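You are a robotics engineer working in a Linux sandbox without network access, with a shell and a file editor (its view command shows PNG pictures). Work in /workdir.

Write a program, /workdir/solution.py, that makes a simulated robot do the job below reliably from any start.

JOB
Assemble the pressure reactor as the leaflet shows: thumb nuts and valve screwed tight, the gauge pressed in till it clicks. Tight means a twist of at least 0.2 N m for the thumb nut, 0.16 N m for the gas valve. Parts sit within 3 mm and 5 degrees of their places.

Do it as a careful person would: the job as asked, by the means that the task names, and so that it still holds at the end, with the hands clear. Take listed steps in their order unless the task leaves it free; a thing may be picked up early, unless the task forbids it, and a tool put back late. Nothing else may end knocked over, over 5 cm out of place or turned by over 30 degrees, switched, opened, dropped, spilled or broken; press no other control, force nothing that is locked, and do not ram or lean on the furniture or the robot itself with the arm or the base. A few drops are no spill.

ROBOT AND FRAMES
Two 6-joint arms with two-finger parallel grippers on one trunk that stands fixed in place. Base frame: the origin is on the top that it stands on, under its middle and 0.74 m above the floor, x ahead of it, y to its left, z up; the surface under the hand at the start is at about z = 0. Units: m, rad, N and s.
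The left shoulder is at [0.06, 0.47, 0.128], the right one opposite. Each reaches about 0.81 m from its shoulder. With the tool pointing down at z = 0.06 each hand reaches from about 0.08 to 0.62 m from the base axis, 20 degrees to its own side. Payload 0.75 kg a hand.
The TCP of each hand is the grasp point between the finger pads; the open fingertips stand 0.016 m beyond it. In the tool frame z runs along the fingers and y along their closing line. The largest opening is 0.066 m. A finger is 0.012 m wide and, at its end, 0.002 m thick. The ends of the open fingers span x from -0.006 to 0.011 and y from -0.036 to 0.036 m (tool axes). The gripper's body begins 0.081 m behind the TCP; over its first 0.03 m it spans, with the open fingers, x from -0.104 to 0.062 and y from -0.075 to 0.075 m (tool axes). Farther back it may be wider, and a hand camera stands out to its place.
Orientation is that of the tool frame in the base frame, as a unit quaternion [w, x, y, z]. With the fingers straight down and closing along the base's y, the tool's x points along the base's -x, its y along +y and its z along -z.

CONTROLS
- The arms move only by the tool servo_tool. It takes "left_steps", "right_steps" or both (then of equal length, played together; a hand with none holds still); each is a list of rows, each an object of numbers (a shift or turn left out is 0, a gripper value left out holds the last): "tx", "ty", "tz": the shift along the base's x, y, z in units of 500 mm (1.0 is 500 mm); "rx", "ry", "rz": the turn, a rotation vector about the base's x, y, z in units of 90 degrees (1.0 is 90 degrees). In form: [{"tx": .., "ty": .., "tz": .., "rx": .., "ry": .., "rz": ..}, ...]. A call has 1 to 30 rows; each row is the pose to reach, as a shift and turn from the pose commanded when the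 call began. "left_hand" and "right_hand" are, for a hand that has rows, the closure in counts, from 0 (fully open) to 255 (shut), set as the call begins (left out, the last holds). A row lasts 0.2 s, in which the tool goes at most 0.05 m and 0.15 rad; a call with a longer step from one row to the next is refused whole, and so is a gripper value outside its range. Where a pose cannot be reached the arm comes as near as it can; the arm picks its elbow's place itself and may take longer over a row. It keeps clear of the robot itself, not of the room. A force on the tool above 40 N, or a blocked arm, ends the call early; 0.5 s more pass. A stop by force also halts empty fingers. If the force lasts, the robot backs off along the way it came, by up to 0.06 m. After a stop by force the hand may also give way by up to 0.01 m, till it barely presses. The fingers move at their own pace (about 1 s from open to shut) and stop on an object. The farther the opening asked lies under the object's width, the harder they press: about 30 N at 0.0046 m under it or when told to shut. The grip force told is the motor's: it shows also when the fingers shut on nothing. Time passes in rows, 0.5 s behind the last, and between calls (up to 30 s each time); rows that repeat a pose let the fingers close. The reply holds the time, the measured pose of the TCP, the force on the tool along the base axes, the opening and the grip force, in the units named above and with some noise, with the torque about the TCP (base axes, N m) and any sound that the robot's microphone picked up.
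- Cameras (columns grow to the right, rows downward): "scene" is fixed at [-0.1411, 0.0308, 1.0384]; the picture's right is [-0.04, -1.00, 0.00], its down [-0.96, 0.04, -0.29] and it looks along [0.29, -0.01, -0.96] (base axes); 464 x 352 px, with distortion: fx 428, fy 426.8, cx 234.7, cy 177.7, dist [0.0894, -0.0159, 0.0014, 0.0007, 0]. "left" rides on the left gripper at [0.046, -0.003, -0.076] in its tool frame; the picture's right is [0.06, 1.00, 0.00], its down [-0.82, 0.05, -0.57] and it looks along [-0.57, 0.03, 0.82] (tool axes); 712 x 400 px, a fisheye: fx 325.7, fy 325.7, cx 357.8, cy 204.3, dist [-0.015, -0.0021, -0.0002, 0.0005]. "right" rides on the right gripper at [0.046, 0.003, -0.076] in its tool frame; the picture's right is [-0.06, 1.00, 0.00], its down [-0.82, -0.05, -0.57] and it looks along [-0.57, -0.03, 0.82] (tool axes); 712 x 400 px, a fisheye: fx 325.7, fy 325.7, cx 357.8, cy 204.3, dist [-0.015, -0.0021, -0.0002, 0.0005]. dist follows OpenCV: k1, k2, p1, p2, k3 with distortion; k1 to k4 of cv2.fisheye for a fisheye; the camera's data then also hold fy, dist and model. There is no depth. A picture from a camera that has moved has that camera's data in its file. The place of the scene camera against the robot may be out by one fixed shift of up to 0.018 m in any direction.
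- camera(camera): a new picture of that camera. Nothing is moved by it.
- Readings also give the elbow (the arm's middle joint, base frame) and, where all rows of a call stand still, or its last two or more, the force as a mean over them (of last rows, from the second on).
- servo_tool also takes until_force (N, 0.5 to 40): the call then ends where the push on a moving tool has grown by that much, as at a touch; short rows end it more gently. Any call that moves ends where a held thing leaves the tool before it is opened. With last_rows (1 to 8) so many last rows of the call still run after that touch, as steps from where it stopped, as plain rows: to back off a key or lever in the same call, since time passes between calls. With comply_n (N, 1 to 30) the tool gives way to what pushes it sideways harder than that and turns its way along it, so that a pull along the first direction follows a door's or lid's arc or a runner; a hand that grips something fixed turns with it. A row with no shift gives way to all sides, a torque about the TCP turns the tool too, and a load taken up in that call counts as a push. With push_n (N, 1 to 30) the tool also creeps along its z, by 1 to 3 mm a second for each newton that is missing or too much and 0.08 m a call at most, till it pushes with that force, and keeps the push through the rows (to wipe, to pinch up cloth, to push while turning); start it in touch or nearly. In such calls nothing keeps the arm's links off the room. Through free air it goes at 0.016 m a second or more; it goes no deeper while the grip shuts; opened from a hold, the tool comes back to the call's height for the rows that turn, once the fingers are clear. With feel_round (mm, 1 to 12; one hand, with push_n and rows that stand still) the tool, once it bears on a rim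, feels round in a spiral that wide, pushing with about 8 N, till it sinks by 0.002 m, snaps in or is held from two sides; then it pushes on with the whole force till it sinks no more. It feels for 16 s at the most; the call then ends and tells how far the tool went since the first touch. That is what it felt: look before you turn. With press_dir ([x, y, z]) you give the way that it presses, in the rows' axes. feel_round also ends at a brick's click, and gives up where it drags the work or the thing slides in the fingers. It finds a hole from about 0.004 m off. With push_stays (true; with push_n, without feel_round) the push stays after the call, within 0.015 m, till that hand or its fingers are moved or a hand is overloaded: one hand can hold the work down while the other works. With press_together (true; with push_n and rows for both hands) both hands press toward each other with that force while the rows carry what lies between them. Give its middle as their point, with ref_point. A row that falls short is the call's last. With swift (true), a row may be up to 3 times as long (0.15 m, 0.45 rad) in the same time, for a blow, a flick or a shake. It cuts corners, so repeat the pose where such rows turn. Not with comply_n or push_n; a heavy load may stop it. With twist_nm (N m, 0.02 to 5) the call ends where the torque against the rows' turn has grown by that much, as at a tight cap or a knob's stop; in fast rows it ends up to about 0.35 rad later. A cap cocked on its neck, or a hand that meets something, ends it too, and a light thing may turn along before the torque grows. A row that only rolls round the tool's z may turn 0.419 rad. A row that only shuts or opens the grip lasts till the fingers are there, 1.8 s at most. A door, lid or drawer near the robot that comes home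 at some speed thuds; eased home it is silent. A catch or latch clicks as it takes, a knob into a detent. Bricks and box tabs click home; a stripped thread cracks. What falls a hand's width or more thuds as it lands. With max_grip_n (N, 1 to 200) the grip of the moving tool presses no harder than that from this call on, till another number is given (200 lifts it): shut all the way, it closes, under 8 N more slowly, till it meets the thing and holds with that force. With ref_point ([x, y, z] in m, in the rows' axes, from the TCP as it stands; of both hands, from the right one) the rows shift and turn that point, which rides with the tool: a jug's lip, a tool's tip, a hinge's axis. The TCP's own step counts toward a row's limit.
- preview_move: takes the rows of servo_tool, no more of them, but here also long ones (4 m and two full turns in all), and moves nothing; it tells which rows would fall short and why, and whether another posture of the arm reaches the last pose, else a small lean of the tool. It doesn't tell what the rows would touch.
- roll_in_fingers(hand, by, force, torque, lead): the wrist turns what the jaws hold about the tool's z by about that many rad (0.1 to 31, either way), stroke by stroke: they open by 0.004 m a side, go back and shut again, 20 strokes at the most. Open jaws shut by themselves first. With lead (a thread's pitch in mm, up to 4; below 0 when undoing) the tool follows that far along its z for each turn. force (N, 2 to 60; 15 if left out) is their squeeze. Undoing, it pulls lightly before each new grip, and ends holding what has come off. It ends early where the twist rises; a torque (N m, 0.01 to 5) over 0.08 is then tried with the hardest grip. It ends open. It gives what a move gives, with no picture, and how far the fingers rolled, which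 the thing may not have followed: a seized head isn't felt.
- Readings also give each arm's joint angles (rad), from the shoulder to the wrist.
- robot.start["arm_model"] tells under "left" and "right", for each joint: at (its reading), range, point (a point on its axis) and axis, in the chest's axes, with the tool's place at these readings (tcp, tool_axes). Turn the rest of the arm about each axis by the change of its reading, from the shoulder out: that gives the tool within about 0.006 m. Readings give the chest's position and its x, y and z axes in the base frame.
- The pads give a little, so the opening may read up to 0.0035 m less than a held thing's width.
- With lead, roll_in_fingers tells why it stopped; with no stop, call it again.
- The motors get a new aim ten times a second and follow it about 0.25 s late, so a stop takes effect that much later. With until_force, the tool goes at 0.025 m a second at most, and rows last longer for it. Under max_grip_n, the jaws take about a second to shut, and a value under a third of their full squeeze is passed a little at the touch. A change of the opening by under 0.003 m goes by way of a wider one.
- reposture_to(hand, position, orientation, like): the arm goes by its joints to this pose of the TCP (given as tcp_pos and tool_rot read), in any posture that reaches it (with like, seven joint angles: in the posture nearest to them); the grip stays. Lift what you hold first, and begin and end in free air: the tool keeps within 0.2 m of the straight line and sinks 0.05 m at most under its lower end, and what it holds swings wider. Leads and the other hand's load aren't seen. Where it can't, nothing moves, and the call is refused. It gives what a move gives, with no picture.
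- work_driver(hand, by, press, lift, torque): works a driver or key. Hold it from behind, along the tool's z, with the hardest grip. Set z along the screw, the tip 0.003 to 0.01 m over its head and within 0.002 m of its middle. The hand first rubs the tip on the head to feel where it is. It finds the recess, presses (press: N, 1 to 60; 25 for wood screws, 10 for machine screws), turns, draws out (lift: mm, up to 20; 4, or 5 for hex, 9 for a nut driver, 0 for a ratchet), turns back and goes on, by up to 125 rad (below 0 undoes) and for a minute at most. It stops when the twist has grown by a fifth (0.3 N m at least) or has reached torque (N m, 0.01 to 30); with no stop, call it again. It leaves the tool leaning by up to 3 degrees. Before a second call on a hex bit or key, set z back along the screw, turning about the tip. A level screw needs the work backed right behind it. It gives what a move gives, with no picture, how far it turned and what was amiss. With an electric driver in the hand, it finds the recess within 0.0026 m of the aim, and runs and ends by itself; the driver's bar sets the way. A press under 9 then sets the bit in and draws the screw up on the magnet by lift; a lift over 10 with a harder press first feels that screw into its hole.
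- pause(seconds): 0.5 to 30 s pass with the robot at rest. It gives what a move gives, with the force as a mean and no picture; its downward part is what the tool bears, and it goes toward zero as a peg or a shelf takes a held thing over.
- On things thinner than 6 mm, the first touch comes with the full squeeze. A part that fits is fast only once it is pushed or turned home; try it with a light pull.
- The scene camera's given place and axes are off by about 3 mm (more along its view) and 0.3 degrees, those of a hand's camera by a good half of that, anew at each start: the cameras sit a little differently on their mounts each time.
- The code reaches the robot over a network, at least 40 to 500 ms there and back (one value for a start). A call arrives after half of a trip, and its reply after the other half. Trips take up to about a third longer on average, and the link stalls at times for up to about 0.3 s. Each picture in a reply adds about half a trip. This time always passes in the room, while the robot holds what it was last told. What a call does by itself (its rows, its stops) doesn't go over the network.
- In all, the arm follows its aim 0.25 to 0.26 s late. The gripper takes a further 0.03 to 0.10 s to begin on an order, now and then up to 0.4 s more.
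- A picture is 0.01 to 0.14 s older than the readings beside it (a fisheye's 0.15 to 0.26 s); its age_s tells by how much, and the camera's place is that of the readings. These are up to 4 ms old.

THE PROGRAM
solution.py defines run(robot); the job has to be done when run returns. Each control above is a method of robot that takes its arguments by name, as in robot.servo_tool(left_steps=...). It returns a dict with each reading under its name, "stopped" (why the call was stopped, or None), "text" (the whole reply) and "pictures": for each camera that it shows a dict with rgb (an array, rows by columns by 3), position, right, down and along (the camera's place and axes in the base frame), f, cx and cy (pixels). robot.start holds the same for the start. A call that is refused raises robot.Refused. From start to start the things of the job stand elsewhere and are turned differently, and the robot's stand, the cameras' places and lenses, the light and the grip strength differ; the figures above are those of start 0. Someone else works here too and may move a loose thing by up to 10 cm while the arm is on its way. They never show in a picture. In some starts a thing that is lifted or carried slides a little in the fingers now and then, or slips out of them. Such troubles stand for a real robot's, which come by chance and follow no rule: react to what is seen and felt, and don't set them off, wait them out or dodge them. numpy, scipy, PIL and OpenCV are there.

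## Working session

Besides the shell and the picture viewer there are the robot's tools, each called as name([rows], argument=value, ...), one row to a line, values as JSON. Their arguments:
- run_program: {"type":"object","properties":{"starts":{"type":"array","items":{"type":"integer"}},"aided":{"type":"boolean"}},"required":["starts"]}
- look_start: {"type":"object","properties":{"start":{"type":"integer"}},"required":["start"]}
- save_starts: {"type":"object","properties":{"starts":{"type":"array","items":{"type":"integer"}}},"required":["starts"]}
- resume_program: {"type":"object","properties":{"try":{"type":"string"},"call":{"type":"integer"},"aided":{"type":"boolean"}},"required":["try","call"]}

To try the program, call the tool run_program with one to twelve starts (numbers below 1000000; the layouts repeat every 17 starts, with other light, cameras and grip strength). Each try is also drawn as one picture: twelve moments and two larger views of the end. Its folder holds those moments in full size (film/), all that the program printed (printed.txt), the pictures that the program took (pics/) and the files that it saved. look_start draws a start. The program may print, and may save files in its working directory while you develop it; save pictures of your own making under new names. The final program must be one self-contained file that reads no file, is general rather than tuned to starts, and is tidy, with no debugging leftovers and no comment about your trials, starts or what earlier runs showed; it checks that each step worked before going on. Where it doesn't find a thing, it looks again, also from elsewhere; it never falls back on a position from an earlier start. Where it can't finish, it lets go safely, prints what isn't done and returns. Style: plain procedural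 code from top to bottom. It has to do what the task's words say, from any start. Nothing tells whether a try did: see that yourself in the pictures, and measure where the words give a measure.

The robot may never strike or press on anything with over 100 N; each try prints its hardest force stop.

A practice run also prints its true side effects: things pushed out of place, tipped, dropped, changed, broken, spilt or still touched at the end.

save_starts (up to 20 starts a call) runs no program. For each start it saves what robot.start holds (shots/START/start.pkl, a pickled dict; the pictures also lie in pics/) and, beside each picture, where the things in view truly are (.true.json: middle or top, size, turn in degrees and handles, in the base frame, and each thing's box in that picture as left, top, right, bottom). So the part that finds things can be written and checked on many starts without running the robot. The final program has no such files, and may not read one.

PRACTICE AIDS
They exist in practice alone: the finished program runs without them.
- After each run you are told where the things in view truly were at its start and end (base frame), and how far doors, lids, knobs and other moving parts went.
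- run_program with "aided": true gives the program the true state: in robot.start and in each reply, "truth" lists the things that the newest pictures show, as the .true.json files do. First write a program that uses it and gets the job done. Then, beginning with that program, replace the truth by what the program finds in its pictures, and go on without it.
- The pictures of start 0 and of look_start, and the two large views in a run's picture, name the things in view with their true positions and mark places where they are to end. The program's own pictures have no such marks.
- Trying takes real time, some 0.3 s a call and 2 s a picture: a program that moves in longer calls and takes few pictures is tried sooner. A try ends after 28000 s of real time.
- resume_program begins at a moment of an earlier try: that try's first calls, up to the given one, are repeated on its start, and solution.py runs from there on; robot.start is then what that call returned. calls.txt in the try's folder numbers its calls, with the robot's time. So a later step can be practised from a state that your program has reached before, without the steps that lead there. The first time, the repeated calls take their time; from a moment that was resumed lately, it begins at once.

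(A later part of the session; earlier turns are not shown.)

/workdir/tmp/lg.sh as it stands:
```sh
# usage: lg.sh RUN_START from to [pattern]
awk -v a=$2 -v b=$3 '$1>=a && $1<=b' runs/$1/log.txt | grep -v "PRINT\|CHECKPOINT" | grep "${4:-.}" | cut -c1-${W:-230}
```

```bash
cd /workdir; ls; ls -la --time-style=full-iso runs/045_start*/ | head -60; grep -n "FIRM_HOLD" src/l_screw.py; for s in 164 182 181 183; do echo "== $s"; grep "SETBACK\|DRAG\|Traceback\|PRINT" runs/045_start$s/log.txt | grep -v "PRINT Setback" | cut -c1-150; done; nproc
```

```text
body.py
boxfit.py
cal1.py
cal2.py
dev.py
exp.py
kin.py
lg.py
mk.sh
mont.py
pics
runs
shape.py
shots
solution.py
src
src_bak_0113
src_bak_038
src_bak_041
src_bak_044
start0
tmp
vis0.py
runs/045_start164/:
total 5348
drwxr-xr-x   2 agent agent    4096 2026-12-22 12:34:53.493204598 +0000 .
drwxr-xr-x 136 agent agent    4096 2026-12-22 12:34:53.461204599 +0000 ..
-rw-r--r--   1 agent agent   35986 1970-01-01 00:00:00.000000000 +0000 calls.txt
-rw-r--r--   1 agent agent  407898 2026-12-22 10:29:50.584546593 +0000 ck.pkl
-rw-r--r--   1 agent agent 1483933 1970-01-01 00:00:00.000000000 +0000 film.png
-rw-r--r--   1 agent agent 2069643 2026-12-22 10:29:44.448546382 +0000 fits.pkl
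-rw-r--r--   1 agent agent  144522 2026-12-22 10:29:50.584546593 +0000 log.txt
-rw-r--r--   1 agent agent 1208743 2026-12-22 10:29:50.584546593 +0000 mov.pkl
-rw-r--r--   1 agent agent       0 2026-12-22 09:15:50.209105724 +0000 printed.txt
-rw-r--r--   1 agent agent  101245 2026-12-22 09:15:48.803690361 +0000 solution.py

runs/045_start181/:
total 4224
drwxr-xr-x   2 agent agent    4096 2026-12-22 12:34:53.489204598 +0000 .
drwxr-xr-x 136 agent agent    4096 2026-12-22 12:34:53.461204599 +0000 ..
-rw-r--r--   1 agent agent   19951 1970-01-01 00:00:00.000000000 +0000 calls.txt
-rw-r--r--   1 agent agent  407817 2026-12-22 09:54:58.808474501 +0000 ck.pkl
-rw-r--r--   1 agent agent 1365357 1970-01-01 00:00:00.000000000 +0000 film.png
-rw-r--r--   1 agent agent 1623285 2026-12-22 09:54:51.496474249 +0000 fits.pkl
-rw-r--r--   1 agent agent   98270 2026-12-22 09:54:58.808474501 +0000 log.txt
-rw-r--r--   1 agent agent  689543 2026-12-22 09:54:58.804474501 +0000 mov.pkl
-rw-r--r--   1 agent agent       0 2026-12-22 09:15:49.620393538 +0000 printed.txt
-rw-r--r--   1 agent agent  101245 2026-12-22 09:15:48.248454168 +0000 solution.py

runs/045_start182/:
total 4256
drwxr-xr-x   2 agent agent    4096 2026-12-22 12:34:53.485204599 +0000 .
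drwxr-xr-x 136 agent agent    4096 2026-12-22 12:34:53.461204599 +0000 ..
-rw-r--r--   1 agent agent   22816 1970-01-01 00:00:00.000000000 +0000 calls.txt
-rw-r--r--   1 agent agent  408169 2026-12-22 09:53:24.160471239 +0000 ck.pkl
-rw-r--r--   1 agent agent 1437107 1970-01-01 00:00:00.000000000 +0000 film.png
-rw-r--r--   1 agent agent 1467867 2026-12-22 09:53:18.368471040 +0000 fits.pkl
-rw-r--r--   1 agent agent  106223 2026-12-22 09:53:24.160471239 +0000 log.txt
-rw-r--r--   1 agent agent  796071 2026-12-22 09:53:24.156471239 +0000 mov.pkl
-rw-r--r--   1 agent agent       0 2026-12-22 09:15:49.466722149 +0000 printed.txt
-rw-r--r--   1 agent agent  101245 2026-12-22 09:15:48.113727358 +0000 solution.py

runs/045_start183/:
total 4248
drwxr-xr-x   2 agent agent    4096 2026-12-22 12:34:53.489204598 +0000 .
drwxr-xr-x 136 agent agent    4096 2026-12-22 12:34:53.461204599 +0000 ..
-rw-r--r--   1 agent agent   21213 1970-01-01 00:00:00.000000000 +0000 calls.txt
-rw-r--r--   1 agent agent  407689 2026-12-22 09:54:43.988473991 +0000 ck.pkl
-rw-r--r--   1 agent agent 1349490 1970-01-01 00:00:00.000000000 +0000 film.png
-rw-r--r--   1 agent agent 1614498 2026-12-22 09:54:37.348473762 +0000 fits.pkl
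-rw-r--r--   1 agent agent   99670 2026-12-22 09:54:43.988473991 +0000 log.txt
-rw-r--r--   1 agent agent  729187 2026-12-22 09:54:43.980473990 +0000 mov.pkl
-rw-r--r--   1 agent agent       0 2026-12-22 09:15:51.080393588 +0000 printed.txt
-rw-r--r--   1 agent agent  101245 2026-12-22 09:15:49.700132661 +0000 solution.py
12:FIRM_HOLD = shift(-2 * MM, 0, 1.5 * MM)
87:            q, hold = upright(h, tips), FIRM_HOLD if name in NUTS and TURNED[name] > free else np.eye(4)
== 164
1000 t1550 c211 SETBACK in put_on the gauge doesn't sit right
1055 t1738 c262 SETBACK in travel the right arm has no free way
1130 t1882 c302 SETBACK in put_on the gauge doesn't sit right
1181 t2048 c342 SETBACK in travel the right arm has no free way
1199 t2082 c360 SETBACK in search the gauge wasn't found
1245 t2194 c378 SETBACK in search the gauge wasn't found
1292 t2309 c395 SETBACK in search the gauge wasn't found
1339 t2418 c414 SETBACK in search the gauge wasn't found
1385 t2531 c433 SETBACK in search the gauge wasn't found
1432 t2650 c457 SETBACK in search the gauge wasn't found
1479 t2771 c477 SETBACK in search the gauge wasn't found
1570 t2974 c503 PRINT The reactor is assembled.
== 182
1006 t1653 c218 PRINT The reactor is assembled.
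== 181
882 t1817 c211 PRINT The reactor is assembled.
== 183
934 t1801 c202 PRINT The reactor is assembled.
2
```

```bash
cd /workdir && python3 tmp/t47.py 045_start164 045_start182 045_start181 045_start183 | cut -c1-150
```

```text
045_start164
632 fir l o24.8 z145.7 xy0 1.5 2.2 peak 0.25 at 1/3 fz6 wander 1.6 yaw -145 -2 25 22 16
644 sec l o24.9 z146.3 xy0 1.7 2.1 peak 0.29 at 5/5 fz0 wander 1.4 yaw 173 -14 11 11 15 21 29
656 thi l o24.9 z146.7 xy0 1.5 2.2 peak 0.28 at 3/3 fz-0 wander 1.2 yaw -42 -5 21 22 28
666 fou l o24.9 z145.5 xy0 1.6 1.6 peak 0.29 at 4/4 fz3 wander 1.4 yaw 131 -8 12 18 25 29
678 fir l o25.1 z144.4 xy0 1.6 2.9 peak 0.27 at 5/5 fz7 wander 3.4 yaw -147 -1 22 23 16 13 27
692 sec l o25.0 z147.2 xy0 1.7 0.4 peak 0.23 at 2/5 fz3 wander 4.2 yaw 159 -1 23 23 19 16 22
704 sec l o24.8 z146.1 xy0 2.0 2.3 peak 0.25 at 2/3 fz2 wander 2.1 yaw 158 -1 25 25 18
715 thi l o25.1 z145.7 xy0 1.5 1.4 peak 0.26 at 3/5 fz8 wander 2.6 yaw -48 0 15 16 26 24 19
727 fou l o24.5 z146.4 xy0 1.5 1.1 peak 0.27 at 5/5 fz3 wander 3.5 yaw 123 -1 24 20 21 23 27
739 fir l o24.9 z145.0 xy0 1.4 1.4 peak 0.27 at 1/4 fz5 wander 3.2 yaw -148 -1 27 21 21 17
752 sec l o24.8 z144.8 xy0 1.7 2.5 peak 0.25 at 2/4 fz8 wander 2.8 yaw 157 -1 23 25 21 15
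765 thi l o24.9 z145.9 xy0 1.5 1.9 peak 0.26 at 3/5 fz10 wander 2.7 yaw -48 -1 14 16 26 25 17
777 fou l o25.0 z143.5 xy0 1.9 2.3 peak 0.23 at 4/7 fz8 wander 3.7 yaw 122 -1 19 15 17 23 21 16 16
791 fou l o24.6 z148.4 xy0 1.8 1.3 peak 0.23 at 1/4 fz6 wander 3.6 yaw 121 0 23 19 13 23
802 fou l o24.9 z146.1 xy0 1.8 1.4 peak 0.24 at 4/5 fz9 wander 4.2 yaw 121 -1 19 21 6 24 21
814 fou l o24.9 z146.9 xy0 1.7 0.7 peak 0.26 at 5/6 fz4 wander 5.0 yaw 120 0 20 20 14 20 26 9
045_start182
665 fir l o24.6 z145.6 xy0 0.8 3.2 peak 0.27 at 2/4 fz3 wander 0.8 yaw -100 -8 21 27 23 12
681 sec r o24.8 z147.6 xy0 -1.3 -1.4 peak 0.28 at 7/7 fz2 wander 1.6 yaw -147 -29 2 4 10 12 19 26 28
698 thi r o24.9 z147.1 xy0 -2.1 -1.6 peak 0.25 at 6/7 fz8 wander 3.9 yaw -167 -11 12 19 18 15 20 25 19
715 fou l o24.9 z145.6 xy0 1.3 2.4 peak 0.25 at 1/2 fz8 wander 0.7 yaw -34 -1 25 18
725 fir l o25.0 z144.9 xy0 0.9 2.7 peak 0.26 at 3/4 fz0 wander 0.9 yaw -108 0 14 21 26 16
741 sec r o25.0 z144.9 xy0 -0.1 -0.2 peak 0.27 at 3/5 fz1 wander 3.4 yaw -176 -2 13 18 27 23 10
754 thi r o25.0 z145.6 xy0 -0.1 -0.2 peak 0.26 at 2/4 fz4 wander 3.3 yaw -178 0 20 26 24 12
768 fou l o24.9 z145.8 xy0 0.8 2.1 peak 0.32 at 1/1 fz4 wander 0.0 yaw -38 0 32
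777 fir l o24.9 z144.0 xy0 1.1 1.4 peak 0.26 at 7/9 fz1 wander 1.3 yaw -108 -1 13 21 22 23 16 23 26 21 15
798 sec r o24.9 z146.7 xy0 -0.4 -0.9 peak 0.25 at 4/5 fz7 wander 4.4 yaw -179 0 14 16 23 25 15
810 thi r o25.0 z146.3 xy0 -1.7 -1.2 peak 0.26 at 3/4 fz3 wander 1.6 yaw -178 -1 19 22 26 17
824 fou l o24.6 z145.2 xy0 0.5 0.7 peak 0.24 at 1/3 fz6 wander 1.2 yaw -38 0 24 19 14
045_start181
615 fir l o24.7 z147.0 xy0 -0.1 1.4 peak 0.32 at 2/2 fz6 wander 0.6 yaw 78 -2 24 32
624 sec l o24.8 z145.8 xy0 0.1 1.5 peak 0.27 at 6/6 fz5 wander 1.9 yaw -166 -18 7 12 12 15 21 27
638 thi l o25.1 z145.4 xy0 -0.2 1.1 peak 0.29 at 4/4 fz5 wander 1.4 yaw -28 -5 18 15 19 29
649 fou l o24.8 z146.4 xy0 0.1 1.2 peak 0.28 at 5/5 fz7 wander 2.8 yaw -74 -10 15 14 17 22 28
662 fir l o24.7 z144.7 xy0 0.1 0.2 peak 0.30 at 2/2 fz2 wander 0.8 yaw 76 0 20 30
673 sec l o24.8 z147.4 xy0 0.4 1.9 peak 0.28 at 2/2 fz4 wander 0.4 yaw 175 0 18 28
682 thi l o24.6 z146.0 xy0 0.1 0.9 peak 0.28 at 1/1 fz7 wander 0.0 yaw -33 0 28
690 fou l o24.6 z143.7 xy0 0.1 1.9 peak 0.33 at 1/1 fz4 wander 0.0 yaw -86 0 33
700 fir l o25.0 z146.8 xy0 -0.0 1.6 peak 0.28 at 2/2 fz3 wander 0.7 yaw 76 -1 22 28
710 sec l o24.8 z146.5 xy0 0.1 1.5 peak 0.29 at 2/2 fz2 wander 0.4 yaw 174 0 15 29
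720 thi l o24.4 z147.7 xy0 -0.1 2.3 peak 0.28 at 1/1 fz3 wander 0.0 yaw -34 0 28
729 fou l o25.0 z145.0 xy0 -0.1 0.5 peak 0.26 at 1/4 fz6 wander 3.3 yaw -86 -1 26 22 21 18
045_start183
637 fir r o24.9 z144.3 xy0 -2.1 -0.8 peak 0.33 at 4/4 fz5 wander 1.1 yaw 2 0 24 22 21 33
650 sec r o24.9 z145.8 xy0 -1.6 -0.8 peak 0.28 at 12/12 fz4 wander 1.4 yaw -23 -59 3 5 3 5 6 6 10 17 17 24 25 28
672 thi r o25.0 z144.6 xy0 -3.0 -0.9 peak 0.28 at 6/6 fz3 wander 1.3 yaw -1 -17 6 7 15 22 19 28
685 fou r o24.7 z145.0 xy0 -2.0 -1.3 peak 0.30 at 5/5 fz8 wander 0.8 yaw -137 -20 2 10 13 24 30
698 fir r o24.8 z148.7 xy0 -1.4 -0.7 peak 0.28 at 4/4 fz10 wander 2.3 yaw 2 0 22 18 14 28
709 sec r o25.0 z146.9 xy0 -0.7 -0.2 peak 0.26 at 1/6 fz6 wander 5.2 yaw -85 -4 26 20 20 25 25 15
723 thi r o24.7 z148.2 xy0 -0.2 -0.0 peak 0.27 at 3/4 fz4 wander 3.3 yaw -18 -1 14 21 27 12
736 fou r o24.7 z150.2 xy0 -1.2 -0.7 peak 0.23 at 1/4 fz5 wander 1.7 yaw -157 -2 24 22 19 13
749 fir r o24.9 z144.9 xy0 -1.8 -0.7 peak 0.33 at 1/1 fz6 wander 0.0 yaw 2 0 33
757 sec r o24.7 z145.6 xy0 -1.7 -0.8 peak 0.35 at 1/1 fz0 wander 0.0 yaw -91 0 35
765 thi r o25.0 z145.0 xy0 -2.0 -0.6 peak 0.28 at 3/3 fz2 wander 1.1 yaw -19 0 23 19 28
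780 fou r o24.8 z148.5 xy0 -1.7 -0.9 peak 0.32 at 2/2 fz1 wander 0.8 yaw -159 -1 26 32
```

```bash
cd /workdir && ls && wc -l src/*.py && sh tmp/lg.sh 045_start164 940 1200 | head -150
```

```text
body.py
boxfit.py
cal1.py
cal2.py
dev.py
exp.py
kin.py
lg.py
mk.sh
mont.py
pics
runs
shape.py
shots
solution.py
src
src_bak_0113
src_bak_038
src_bak_041
src_bak_044
start0
tmp
vis0.py
  149 src/a_geom.py
  144 src/b_shapes.py
  122 src/c_camera.py
  164 src/d_fit.py
  164 src/e_find.py
  142 src/f_clear.py
  212 src/g_motion.py
   92 src/h_look.py
   71 src/i_stock.py
  225 src/j_plan.py
  300 src/k_handle.py
  115 src/l_screw.py
   64 src/m_main.py
 1964 total
940 t1469 c187   travel left [233.2  42.5 302.9] [2.2 2.6 3.4]
943 t1471 c187   settle left 3 [-0.5  0.1 -0.2] [ 0.   0.2 -0.1] seat [ -0.5   0.1 224.8] tilt 0.2 [0.2, 0.2, -3.8]
944 t1476 c187   travel right [152.1 -46.7 243. ] [ 1.2 -0.1  0.9]
947 t1488 c190   travel right [279.5 -30.6 238.9] [ 3.4 -2.9  1.1]
949 t1488 c191   fit#177 [135, 136, 137] reactor m0.76 n1061 d[-0.   0.2  1.4] r[ 0.1 -0.5 -0.1] e[0.2 0.3 0.5]
949 t1488 c191   fit#178 [135, 136, 137] gauge m0.78 n311 d[-0.5 -0.5  0.7] r[-1.6 -0.2 -0.3] e[0.1 0.1 0.1]
949 t1488 c192   fit#179 [135, 136, 137] reactor m0.71 n1073 d[-0.1  0.3  0.1] r[ 0.1  0.1 -0. ] e[0.2 0.2 0.2] gauge m0.75 n312 d[ 0.1 -0.1  0.2] r[-0.1 -0.2  0.2] e[0.1 0.1 0.2]
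949 t1488 c192 MEASURE gauge seat [ -0.1  -0.9 231. ] tilt 2.4
951 t1492 c192   settle left 2 [ 0.   0.8 -1.3] [-0.  -0.  -0.3] seat [  0.    0.8 214.7] tilt 0.0 [-0.8, 1.7, -1.4]
953 t1492 c193   fit#180 [138, 139] reactor m0.73 n677 d[-0.4  0.1  1.9] r[ 0.1 -0.5 -0.3] e[0.3 0.3 0.5]
953 t1492 c193   fit#181 [138, 139] gauge m0.70 n141 d[-1.4  1.9  0.1] r[ 5.6  3.5 -1.7] e[0.1 0.2 0.1]
953 t1492 c193   fit#182 [138, 139] reactor m0.66 n723 d[0.6 1.3 0. ] r[ 0.5 -0.3  0.1] e[0.2 0.3 0.3] gauge m0.70 n162 d[-0.7  0.  -0.2] r[2.3 1.5 0.5] e[0.1 0.2 0.2]
953 t1492 c193 MEASURE gauge seat [ -5.6  10.4 214.7] tilt 9.1
954 t1494 c193     nudge seat [ -3.5   3.7 214.6] tilt 7.3 [0.9, -1.6, 2.3] TRUE gauge [0.235, 0.036, 0.253] yaw -89.0 tilt 2 z [0.215, 0.291]
955 t1495 c193     nudge seat [ -2.    1.7 214.8] tilt 6.3 [0.7, -2.9, 1.0] TRUE gauge [0.236, 0.034, 0.253] yaw -89.0 tilt 3 z [0.215, 0.292]
956 t1496 c193     nudge seat [ -0.6  -0.9 209.2] tilt 4.2 [1.0, -6.2, 4.0] TRUE gauge [0.237, 0.032, 0.248] yaw -89.0 tilt 5 z [0.208, 0.287]
957 t1496 c193     nudge seat [  0.1  -1.8 207.8] tilt 1.7 [1.2, -8.1, 4.5] TRUE gauge [0.237, 0.033, 0.247] yaw -89.0 tilt 7 z [0.206, 0.287]
958 t1497 c193     nudge seat [  0.1  -1.6 207.6] tilt 0.6 [3.2, -9.5, 4.9] TRUE gauge [0.236, 0.034, 0.247] yaw -89.0 tilt 8 z [0.206, 0.287]
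959 t1498 c193     nudge seat [ -0.3  -1.3 207.6] tilt 0.3 [2.9, -10.9, 6.2] TRUE gauge [0.236, 0.035, 0.247] yaw -89.0 tilt 9 z [0.205, 0.288]
960 t1499 c193     nudge seat [ -0.5  -1.2 207.5] tilt 0.5 [0.7, -10.7, 3.9] TRUE gauge [0.236, 0.035, 0.246] yaw -89.0 tilt 10 z [0.205, 0.288]
961 t1500 c193     nudge seat [ -0.4  -1.  207.3] tilt 0.6 [1.1, -7.8, 5.6] TRUE gauge [0.236, 0.035, 0.246] yaw -89.0 tilt 10 z [0.205, 0.288]
962 t1501 c193   glide left [ 0.3 -0.5 -0.8] seat [ -0.   -1.  218.2] tilt 0.2 [-1.6, 5.4, -2.9] 49.0 
962 t1501 c193   settle left 0 [-0.1 -1.   2.2] [-0.2 -0.1 -0.2] seat [ -0.   -1.  218.2] tilt 0.2 [-1.6, 5.4, -2.9]
964 t1501 c194   fit#183 [140, 141] reactor m0.71 n628 d[-0.8 -0.3  0.7] r[-0.1 -0.1  0.4] e[0.3 0.3 0.5]
964 t1501 c194   fit#184 [140, 141] gauge m0.72 n140 d[-0.3  0.9  0.3] r[ 4.5  0.8 -0.3] e[0.1 0.2 0.1]
964 t1501 c195   fit#185 [140, 141] reactor m0.68 n646 d[ 1.1  0.5 -0.3] r[ 0.2 -0.5  0.2] e[0.2 0.3 0.3] gauge m0.58 n135 d[-0.1 -1.2 -0.6] r[-0.2 -0.5  0.3] e[0.1 0.2 0.3]
964 t1501 c195 MEASURE gauge seat [ -1.6   1.8 219.4] tilt 4.6
965 t1503 c195     nudge seat [ -2.5   0.9 219.1] tilt 4.2 [-0.3, 0.4, 0.0] TRUE gauge [0.236, 0.034, 0.257] yaw -88.0 tilt 10 z [0.215, 0.298]
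966 t1504 c195     nudge seat [ -0.   -1.3 216.2] tilt 3.6 [-0.4, -4.4, 1.3] TRUE gauge [0.238, 0.033, 0.254] yaw -88.0 tilt 11 z [0.212, 0.296]
967 t1504 c195     nudge seat [  0.1  -1.8 209.6] tilt 2.3 [1.1, -5.8, 1.1] TRUE gauge [0.238, 0.033, 0.248] yaw -88.0 tilt 12 z [0.205, 0.29]
968 t1505 c195     nudge seat [ -0.6  -0.2 209.1] tilt 1.6 [1.6, -4.9, 2.4] TRUE gauge [0.238, 0.035, 0.247] yaw -88.0 tilt 12 z [0.204, 0.289]
969 t1506 c195     nudge seat [  0.7   1.  206.7] tilt 1.0 [0.9, -6.1, 2.0] TRUE gauge [0.239, 0.037, 0.245] yaw -88.0 tilt 13 z [0.202, 0.288]
970 t1507 c195     nudge seat [  0.4   0.  204.4] tilt 0.6 [1.5, -5.8, 1.0] TRUE gauge [0.238, 0.036, 0.242] yaw -88.0 tilt 13 z [0.2, 0.285]
971 t1508 c195     nudge seat [ -0.6  -0.1 202.3] tilt 0.5 [0.5, -4.9, 2.4] TRUE gauge [0.237, 0.036, 0.24] yaw -88.0 tilt 13 z [0.198, 0.283]
972 t1508 c195     nudge seat [  0.4  -0.4 201. ] tilt 0.1 [1.5, -5.1, 1.3] TRUE gauge [0.238, 0.036, 0.239] yaw -88.0 tilt 14 z [0.196, 0.282]
973 t1509 c195     nudge seat [ -0.5  -0.3 200.3] tilt 0.2 [2.5, -5.5, 2.2] TRUE gauge [0.237, 0.036, 0.238] yaw -88.0 tilt 14 z [0.195, 0.281]
974 t1510 c195     nudge seat [ -0.5  -0.9 198.5] tilt 0.2 [-0.8, -5.4, 3.3] TRUE gauge [0.237, 0.035, 0.236] yaw -89.0 tilt 14 z [0.193, 0.279]
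975 t1511 c195     nudge seat [ -0.3  -0.9 198.4] tilt 0.7 [-0.6, -4.8, 6.0] TRUE gauge [0.237, 0.036, 0.236] yaw -89.0 tilt 15 z [0.193, 0.279]
976 t1512 c195     nudge seat [ -0.3  -1.  198.4] tilt 0.9 [-0.1, -2.0, 4.3] TRUE gauge [0.238, 0.036, 0.236] yaw -89.0 tilt 15 z [0.193, 0.28]
977 t1512 c195     nudge seat [ -0.1  -1.1 198.3] tilt 0.9 [0.0, -4.0, 8.1] TRUE gauge [0.238, 0.036, 0.236] yaw -89.0 tilt 15 z [0.193, 0.28]
978 t1513 c195     nudge seat [ -0.1  -1.  198.2] tilt 1.1 [-0.5, -6.7, 9.3] TRUE gauge [0.238, 0.036, 0.236] yaw -89.0 tilt 15 z [0.193, 0.28]
979 t1514 c195     nudge seat [ -0.1  -1.  198.2] tilt 1.3 [-0.3, -7.2, 11.3] TRUE gauge [0.238, 0.036, 0.236] yaw -89.0 tilt 15 z [0.193, 0.28]
980 t1515 c195     nudge seat [  2.1  -0.7 197.6] tilt 1.5 [0.3, -4.8, 15.7] TRUE gauge [0.239, 0.036, 0.236] yaw -89.0 tilt 14 z [0.193, 0.279]
981 t1516 c195     nudge seat [  1.    0.6 196.9] tilt 1.1 [1.0, -2.9, 7.7] TRUE gauge [0.238, 0.037, 0.236] yaw -89.0 tilt 16 z [0.193, 0.28]
982 t1516 c195     nudge seat [  0.8   0.9 196.6] tilt 1.0 [0.3, -3.0, 10.7] TRUE gauge [0.238, 0.037, 0.236] yaw -89.0 tilt 17 z [0.192, 0.28]
983 t1517 c195     nudge seat [  0.8   1.6 196.1] tilt 0.8 [-0.4, -0.4, 10.9] TRUE gauge [0.238, 0.038, 0.236] yaw -89.0 tilt 18 z [0.192, 0.28]
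984 t1518 c195     nudge seat [  1.    3.2 194.8] tilt 0.4 [-0.9, 5.8, 10.4] TRUE gauge [0.238, 0.039, 0.236] yaw -89.0 tilt 20 z [0.192, 0.281]
985 t1519 c195     nudge seat [  2.1   2.6 194.5] tilt 0.3 [-0.9, 8.2, 10.1] TRUE gauge [0.239, 0.038, 0.236] yaw -89.0 tilt 19 z [0.192, 0.281]
986 t1520 c195     nudge seat [  2.3   2.3 194.4] tilt 0.4 [-1.3, 8.2, 11.0] TRUE gauge [0.239, 0.038, 0.236] yaw -89.0 tilt 19 z [0.192, 0.281]
987 t1520 c195     nudge seat [  2.4   1.8 194.4] tilt 0.4 [0.9, 6.5, 13.5] TRUE gauge [0.239, 0.037, 0.236] yaw -89.0 tilt 19 z [0.192, 0.281]
988 t1522 c195   glide left [-2.4 -2.6 -4.1] seat [ -0.3  -0.2 198.3] tilt 0.4 [-0.4, 3.7, -4.0] 48.4 
990 t1522 c195 TEXT servo_tool ['heard: thud, thud']
991 t1525 c195   glide left [-0.7 -0.6 -2.9]  [-0.2, 1.0, -2.6] 59.8 
993 t1525 c196   fit#186 [142, 143] reactor m0.61 n911 d[-1.3  0.2  0.9] r[ 0.1  0.  -0. ] e[0.2 0.2 0.3]
993 t1525 c196   fit#187 [142, 143] reactor m0.63 n874 d[6.9 0.1 2.1] r[-0.  -1.1 -0.2] e[0.2 0.2 0.3]
993 t1525 c197   fit#188 [142, 143] reactor m0.59 n968 d[-1.3  6.1  0.5] r[ 0.1  0.1 -0. ] e[0.2 0.2 0.3]
993 t1525 c198   fit#189 [142, 143] reactor m0.61 n901 d[-1.1  0.2  6.3] r[0.1 0.  0. ] e[0.2 0.2 0.3]
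993 t1525 c199   fit#190 [142, 143] reactor m0.55 n922 d[-12.    0.1   1.5] r[-0.   2.2 -0.1] e[0.2 0.2 0.4]
993 t1525 c199   fit#191 [142, 143] reactor m0.59 n936 d[-1.5 -6.   0.8] r[ 0.   0.1 -0. ] e[0.2 0.2 0.3]
993 t1525 c200   fit#192 [142, 143] reactor m0.58 n950 d[-1.6  0.2 -4.8] r[ 0.   0.2 -0.1] e[0.2 0.2 0.3]
993 t1525 c200   fit#193 [142, 143] gauge m0.12 n244 d[ 0.5 -1.2 -1.6] r[-1.3  0.5  2.9] e[0.1 0.2 0.2]
993 t1525 c200   fit#194 [142, 143] gauge m0.10 n251 d[ 0.5 -1.5 -2.5] r[ 0.2 -0.1  2.5] e[0.1 0.2 0.3]
993 t1525 c200 INSPECT gauge None TRUE gauge [0.13, -0.081, 0.035] yaw 81.0 tilt 146 z [-0.01, 0.08]
995 t1541 c202   travel right [ 95.3 -44.1 270.3] [-0.3 -0.6 -5.5]
998 t1550 c203   travel right [257.4 -33.9 249.7] [ 0.8 -1.7 -1.3]
1000 t1550 c205   fit#195 [144, 145, 146] reactor m0.60 n1516 d[-0.4  0.3  0.6] r[-0.  -0.1  0.1] e[0.2 0.2 0.3]
1000 t1550 c205   fit#196 [144, 145, 146] reactor m0.62 n1441 d[8.9 0.3 1.8] r[-0.1 -1.6 -0.1] e[0.2 0.2 0.3]
1000 t1550 c207   fit#197 [144, 145, 146] reactor m0.59 n1518 d[-0.5  6.4  0.3] r[ 0.  -0.   0.1] e[0.2 0.2 0.4]
1000 t1550 c208   fit#198 [144, 145, 146] reactor m0.61 n1475 d[-0.3  0.4  6.4] r[-0.  -0.1  0.1] e[0.2 0.2 0.3]
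1000 t1550 c208   fit#199 [144, 145, 146] reactor m0.58 n1479 d[-10.2   0.2   0.8] r[-0.1  1.7 -0. ] e[0.2 0.2 0.4]
1000 t1550 c209   fit#200 [144, 145, 146] reactor m0.61 n1469 d[-0.5 -6.   1.1] r[-0.2 -0.1 -0. ] e[0.2 0.2 0.3]
1000 t1550 c211   fit#201 [144, 145, 146] reactor m0.60 n1513 d[-0.7  0.1 -4.9] r[-0.1  0.1  0. ] e[0.2 0.2 0.4]
1000 t1550 c211   fit#202 [144, 145, 146] gauge m0.08 n398 d[ 0.1 -0.6 -0.4] r[-0.5  0.7  2.2] e[0.1 0.2 0.2]
1000 t1550 c211   fit#203 [144, 145, 146] gauge m0.08 n427 d[ 0.1 -0.9  0.8] r[1.8 0.7 2.2] e[0.1 0.2 0.2]
1000 t1550 c211 INSPECT gauge None TRUE gauge [0.13, -0.081, 0.035] yaw 81.0 tilt 146 z [-0.01, 0.08]
1000 t1550 c211 SETBACK in put_on the gauge doesn't sit right
1001 t1559 c211 PUT_ON gauge
1003 t1559 c212   fit#204 [147, 148] reactor m0.60 n937 d[-0.7  0.3  0.2] r[0.  0.1 0.1] e[0.2 0.2 0.4]
1003 t1559 c212   fit#205 [147, 148] reactor m0.62 n908 d[9.  0.1 1.8] r[-0.1 -1.6 -0.2] e[0.2 0.2 0.3]
1003 t1559 c213   fit#206 [147, 148] reactor m0.61 n935 d[-0.6  6.2 -0. ] r[0.1 0.1 0.1] e[0.2 0.2 0.4]
1003 t1559 c214   fit#207 [147, 148] reactor m0.61 n930 d[-0.6  0.4  6. ] r[0.1 0.1 0.1] e[0.2 0.2 0.4]
1003 t1559 c214   fit#208 [147, 148] reactor m0.56 n951 d[-10.1   0.2   0.6] r[-0.   1.6  0. ] e[0.2 0.2 0.4]
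1003 t1559 c215   fit#209 [147, 148] reactor m0.59 n976 d[-0.8 -5.8  0.4] r[-0.   0.1  0.1] e[0.2 0.2 0.4]
1003 t1559 c216   fit#210 [147, 148] reactor m0.61 n938 d[-0.6  0.2 -5.5] r[0.  0.1 0.1] e[0.2 0.2 0.4]
1003 t1559 c216   fit#211 [147, 148] gauge m0.10 n215 d[ 0.4 -0.4 -0.1] r[-0.1  0.5  1.7] e[0.2 0.2 0.3]
1003 t1559 c216   fit#212 [147, 148] gauge m0.10 n266 d[ 0.9 -2.1 -1.1] r[-1.   1.2  2.9] e[0.1 0.2 0.3]
1003 t1559 c216 INSPECT gauge None TRUE gauge [0.13, -0.081, 0.035] yaw 81.0 tilt 146 z [-0.01, 0.08]
1005 t1573 c217   travel right [ 95.4 -43.1 279.9] [-1.   0.3  4.7]
1008 t1582 c219   travel right [257.4 -30.7 241.3] [ 0.1  1.4 -9. ]
1010 t1582 c220   fit#213 [149, 150, 151] reactor m0.62 n1481 d[-0.7  0.1  0.5] r[-0.1  0.1 -0.1] e[0.2 0.2 0.4]
1010 t1582 c221   fit#214 [149, 150, 151] reactor m0.62 n1470 d[ 8.8 -0.1  2.1] r[-0.2 -1.6 -0.2] e[0.2 0.2 0.3]
1010 t1582 c222   fit#215 [149, 150, 151] reactor m0.62 n1488 d[-0.2  6.2  0.6] r[ 0.  -0.1 -0. ] e[0.2 0.2 0.4]
1010 t1582 c222   fit#216 [149, 150, 151] reactor m0.62 n1483 d[-0.6  0.2  6. ] r[-0.   0.1 -0. ] e[0.2 0.2 0.4]
1010 t1582 c223   fit#217 [149, 150, 151] reactor m0.59 n1506 d[-9.4  0.3  0.6] r[-0.   1.4 -0.2] e[0.2 0.2 0.4]
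1010 t1582 c224   fit#218 [149, 150, 151] reactor m0.62 n1480 d[-0.7 -6.   0.6] r[-0.1  0.1 -0.1] e[0.2 0.2 0.4]
1010 t1582 c225   fit#219 [149, 150, 151] reactor m0.62 n1479 d[-0.8  0.  -5.1] r[-0.1  0.1 -0.1] e[0.2 0.2 0.4]
1010 t1582 c225   fit#220 [149, 150, 151] gauge m0.09 n371 d[ 1.6  0.7 -1. ] r[ 1.9 -1.2  3.8] e[0.1 0.2 0.2]
1010 t1582 c225   fit#221 [149, 150, 151] gauge m0.08 n384 d[ 0.1 -0.5  0.5] r[0.1 0.6 0.2] e[0.1 0.2 0.2]
1010 t1582 c225 INSPECT gauge None TRUE gauge [0.13, -0.081, 0.035] yaw 81.0 tilt 146 z [-0.01, 0.08]
1010 t1582 c225 SEARCH gauge
1011 t1594 c225   travel right [ 171.  -310.8  270.1] [ 1.  -0.8  0.1]
1013 t1599 c226   travel left [313.1 112.3 141.8] [-0.7 -1.5 -0.5]
1016 t1608 c226   travel left [129.9  45.1 139.6] [-0.9  1.6 -2.7]
1019 t1619 c227   travel left [286.6 -13.5 168.1] [ 1.7 -2.4  2.6]
1020 t1619 c234 find gauge None TRUE [([0.13, -0.081, 0.035], 146)]
1022 t1635 c234   travel left [169.9 311.6 262.3] [-0.1  1.7 -7.7]
1023 t1638 c235   travel right [213.5 -63.4 145.1] [ 1.4 -0.9  2.6]
1025 t1644 c235   travel right [128.5  67.4 143.3] [-5.1  1.9  0.8]
1028 t1652 c236   travel right [269.1 -63.  140.7] [ 2.1 -2.  -1.8]
1029 t1652 c246 find gauge None TRUE [([0.13, -0.081, 0.035], 146)]
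1029 t1652 c260 find gauge None TRUE [([0.13, -0.081, 0.035], 146)]
1030 t1681 c260   travel right [ 170.3 -307.9  267.3] [ 0.3  2.1 -2.7]
1032 t1690 c261   travel left [196.4 195.9 206.4] [-2.4  1.9 -3.6]
1035 t1701 c261   travel left [162.   96.9 240.5] [-0.4  0.3  0.5]
1037 t1705 c261   travel left [294.2 301.6 247.6] [-2.6 -0.1 -2.4]
1039 t1708 c261   travel left [302.8  95.6 231.5] [ 2.1 -0.1  1.5]
1041 t1712 c261   travel left [127.2 144.8 240.1] [-3.5 -1.   0. ]
1043 t1716 c261   travel left [143.  374.3 217.2] [-1.5  0.9 -2.8]
1045 t1718 c261   travel left [324.  363.9 239.9] [-1.2  0.7 -0.1]
1047 t1721 c262   travel left [266.5 368.8 218.7] [ 1.8 -0.3 -1.3]
1049 t1726 c262   travel left [362.8 268.5 239.1] [-0.4  2.9 -0.9]
1051 t1729 c262   travel left [363.5  63.6 228.3] [-1.1  1.1 -1.7]
1054 t1737 c262   travel left [171.2 310.4 271.7] [1.2 0.4 1.7]
1055 t1738 c262 SETBACK in travel the right arm has no free way
1056 t1744 c262   travel right [ 171.9 -127.5  241.5] [-0.3 -0.9  1.5]
1058 t1748 c262   travel right [ 284.9 -327.   248.2] [ 2.  -1.2 -1.8]
1060 t1752 c262   travel right [285.7 -58.6 233.6] [-2.8 -2.4  3.6]
1062 t1756 c263   travel right [ 131.3 -178.5  238.4] [ 0.7  1.2 -1.6]
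1064 t1760 c263   travel right [ 179.  -359.9  220.7] [0.2 0.1 0.7]
1066 t1763 c263   travel right [ 342.2 -345.7  241. ] [ 0.6 -0.9  1. ]
1068 t1766 c263   travel right [ 251.4 -343.6  218. ] [ 1.3  0.2 -2. ]
1070 t1771 c263   travel right [ 339.9 -261.9  238.7] [-1.7 -0.3 -1.3]
1072 t1774 c263   travel right [342.6 -60.4 232. ] [-1.7  0.   2. ]
1073 t1774 c284 find gauge (array([130.9, -74.7,  24.5]), 68, 0.55) TRUE [([0.13, -0.081, 0.035], 146)]
1073 t1774 c285 PLAN gauge left w 21.6 open 37.6 slant 72 at [130.9 -74.7  24.5] relay None
1073 t1774 c285 PICK gauge
1074 t1802 c285   travel right [ 172.1 -309.2  270. ] [2.1 0.8 0.1]
1076 t1808 c286   travel left [119.2 -88.9 124.4] [-0.5  0.1  0.9]
1077 t1808 c286   fit#222 [177] gauge m0.79 n127 d[-0.5  1.1 -2. ] r[-10.3   1.9  -0.9] e[0.2 0.2 0.6]
1079 t1817 c286   travel left [134.1 -61.5  74.3] [ 1.4 -1.   0.4]
1080 t1817 c286   fit#223 [177, 178] gauge m0.71 n326 d[ 0.3 -0.7  0.9] r[-4.5  0.7 -0.8] e[0.  0.1 0.2]
1084 t1821 c286   settle left 4 [ 0.4  0.9 -0.4] [ 1.3  0.3 -0.2]  [0.7, -5.0, -0.3]
1089 t1826 c286   settle left 5 [ 0.4  0.6 -0.1] [ 0.3  0.  -0. ]  [0.9, -1.0, -1.5]
1090 t1827 c286   grip left 21.3 21.6 20.7 True
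1091 t1828 c286   glide left [-0.3  1.5 -1.4]  [-1.0, 0.4, -3.6] 21.3 
1091 t1828 c286 INSERT left gauge
1092 t1832 c287   travel left [237.   49.9 289.6] [ 1.8  1.2 -2.6]
1093 t1833 c287   settle left 1 [-0.4  0.3 -1.1] [ 0.2 -0.2  0. ] seat [ -0.4   0.3 223.9] tilt 0.3 [0.6, -0.6, 0.5]
1094 t1837 c287   travel right [218.6 -25.6 267.1] [-1.9 -0.6  1.6]
1096 t1844 c287   travel right [158.   36.3 254.1] [-1.8 -1.1  3.5]
```

```bash
cd /workdir && cat src/m_main.py
```

```text
# ---------------------------------------------------------------- the job

def get_ready():
    take_stock(survey())


def clear_hands():
    for h in HANDS:
        make_way(h)


def recover(start_anew):
    """Opens a hand that has lost its part, and lays down a part that has slid far in the fingers, or to start anew."""
    FURNITURE.pop("unseen", None)
    call("pause", seconds=1)
    for h, thing in HELD.items():
        if thing is None:
            continue
        if h not in IN_STEP:
            get_in_step(h)
        slid = abs(OPENING[h] - thing["width"]) > 3 * MM
        engaged = on_seat(thing["name"]) and height_of(thing) < HEIGHTS[thing["kind"]][0] + 10 * MM
        if OPENING[h] < 3 * MM or (engaged and (slid or STATE["clicked"])):
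            thing["lost"] = True
            let_go(h)
            continue
        if engaged:
            lift_off(h)
        if slid or start_anew:
            thing["width"] = OPENING[h]
            put_down(h, place_for(h))


def attempt(step, *arguments):
    """Does a step, and after a setback does it again from the state that things are in. Tells whether it worked."""
    for tries in range(10):
        try:
            if tries:
                recover(tries % 2 == 0)
            step(*arguments)
            return True
        except Setback as setback:
            print(f"Setback: {setback}.")
    return False


def run(robot):
    STATE["robot"] = robot
    take_readings(robot.start)
    steps = [("finding the parts", get_ready)]
    steps += [(f"putting on the {name}", put_on, name) for name in ("liner", "lid", "gasket", "head", *NUTS)]
    steps += [(f"screwing down the {name}", screw_down, name, SNUG) for name in NUTS]
    # Three rounds, crosswise, for each nut that is drawn up slackens the others.
    steps += [(f"tightening the {name}", screw, name, TIGHT) for name in 3 * NUTS]
    steps += [("putting on the valve", put_on, "valve"), ("tightening the valve", screw_down, "valve", TIGHT),
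              ("pressing in the gauge", put_on, "gauge")]
    while steps and attempt(*steps[0][1:]):
        steps.pop(0)
    if steps:
        attempt(recover, True)
    attempt(clear_hands)
    print("Not done: " + "; ".join(dict.fromkeys(step[0] for step in steps)) + "." if steps else "The reactor is assembled.")
```

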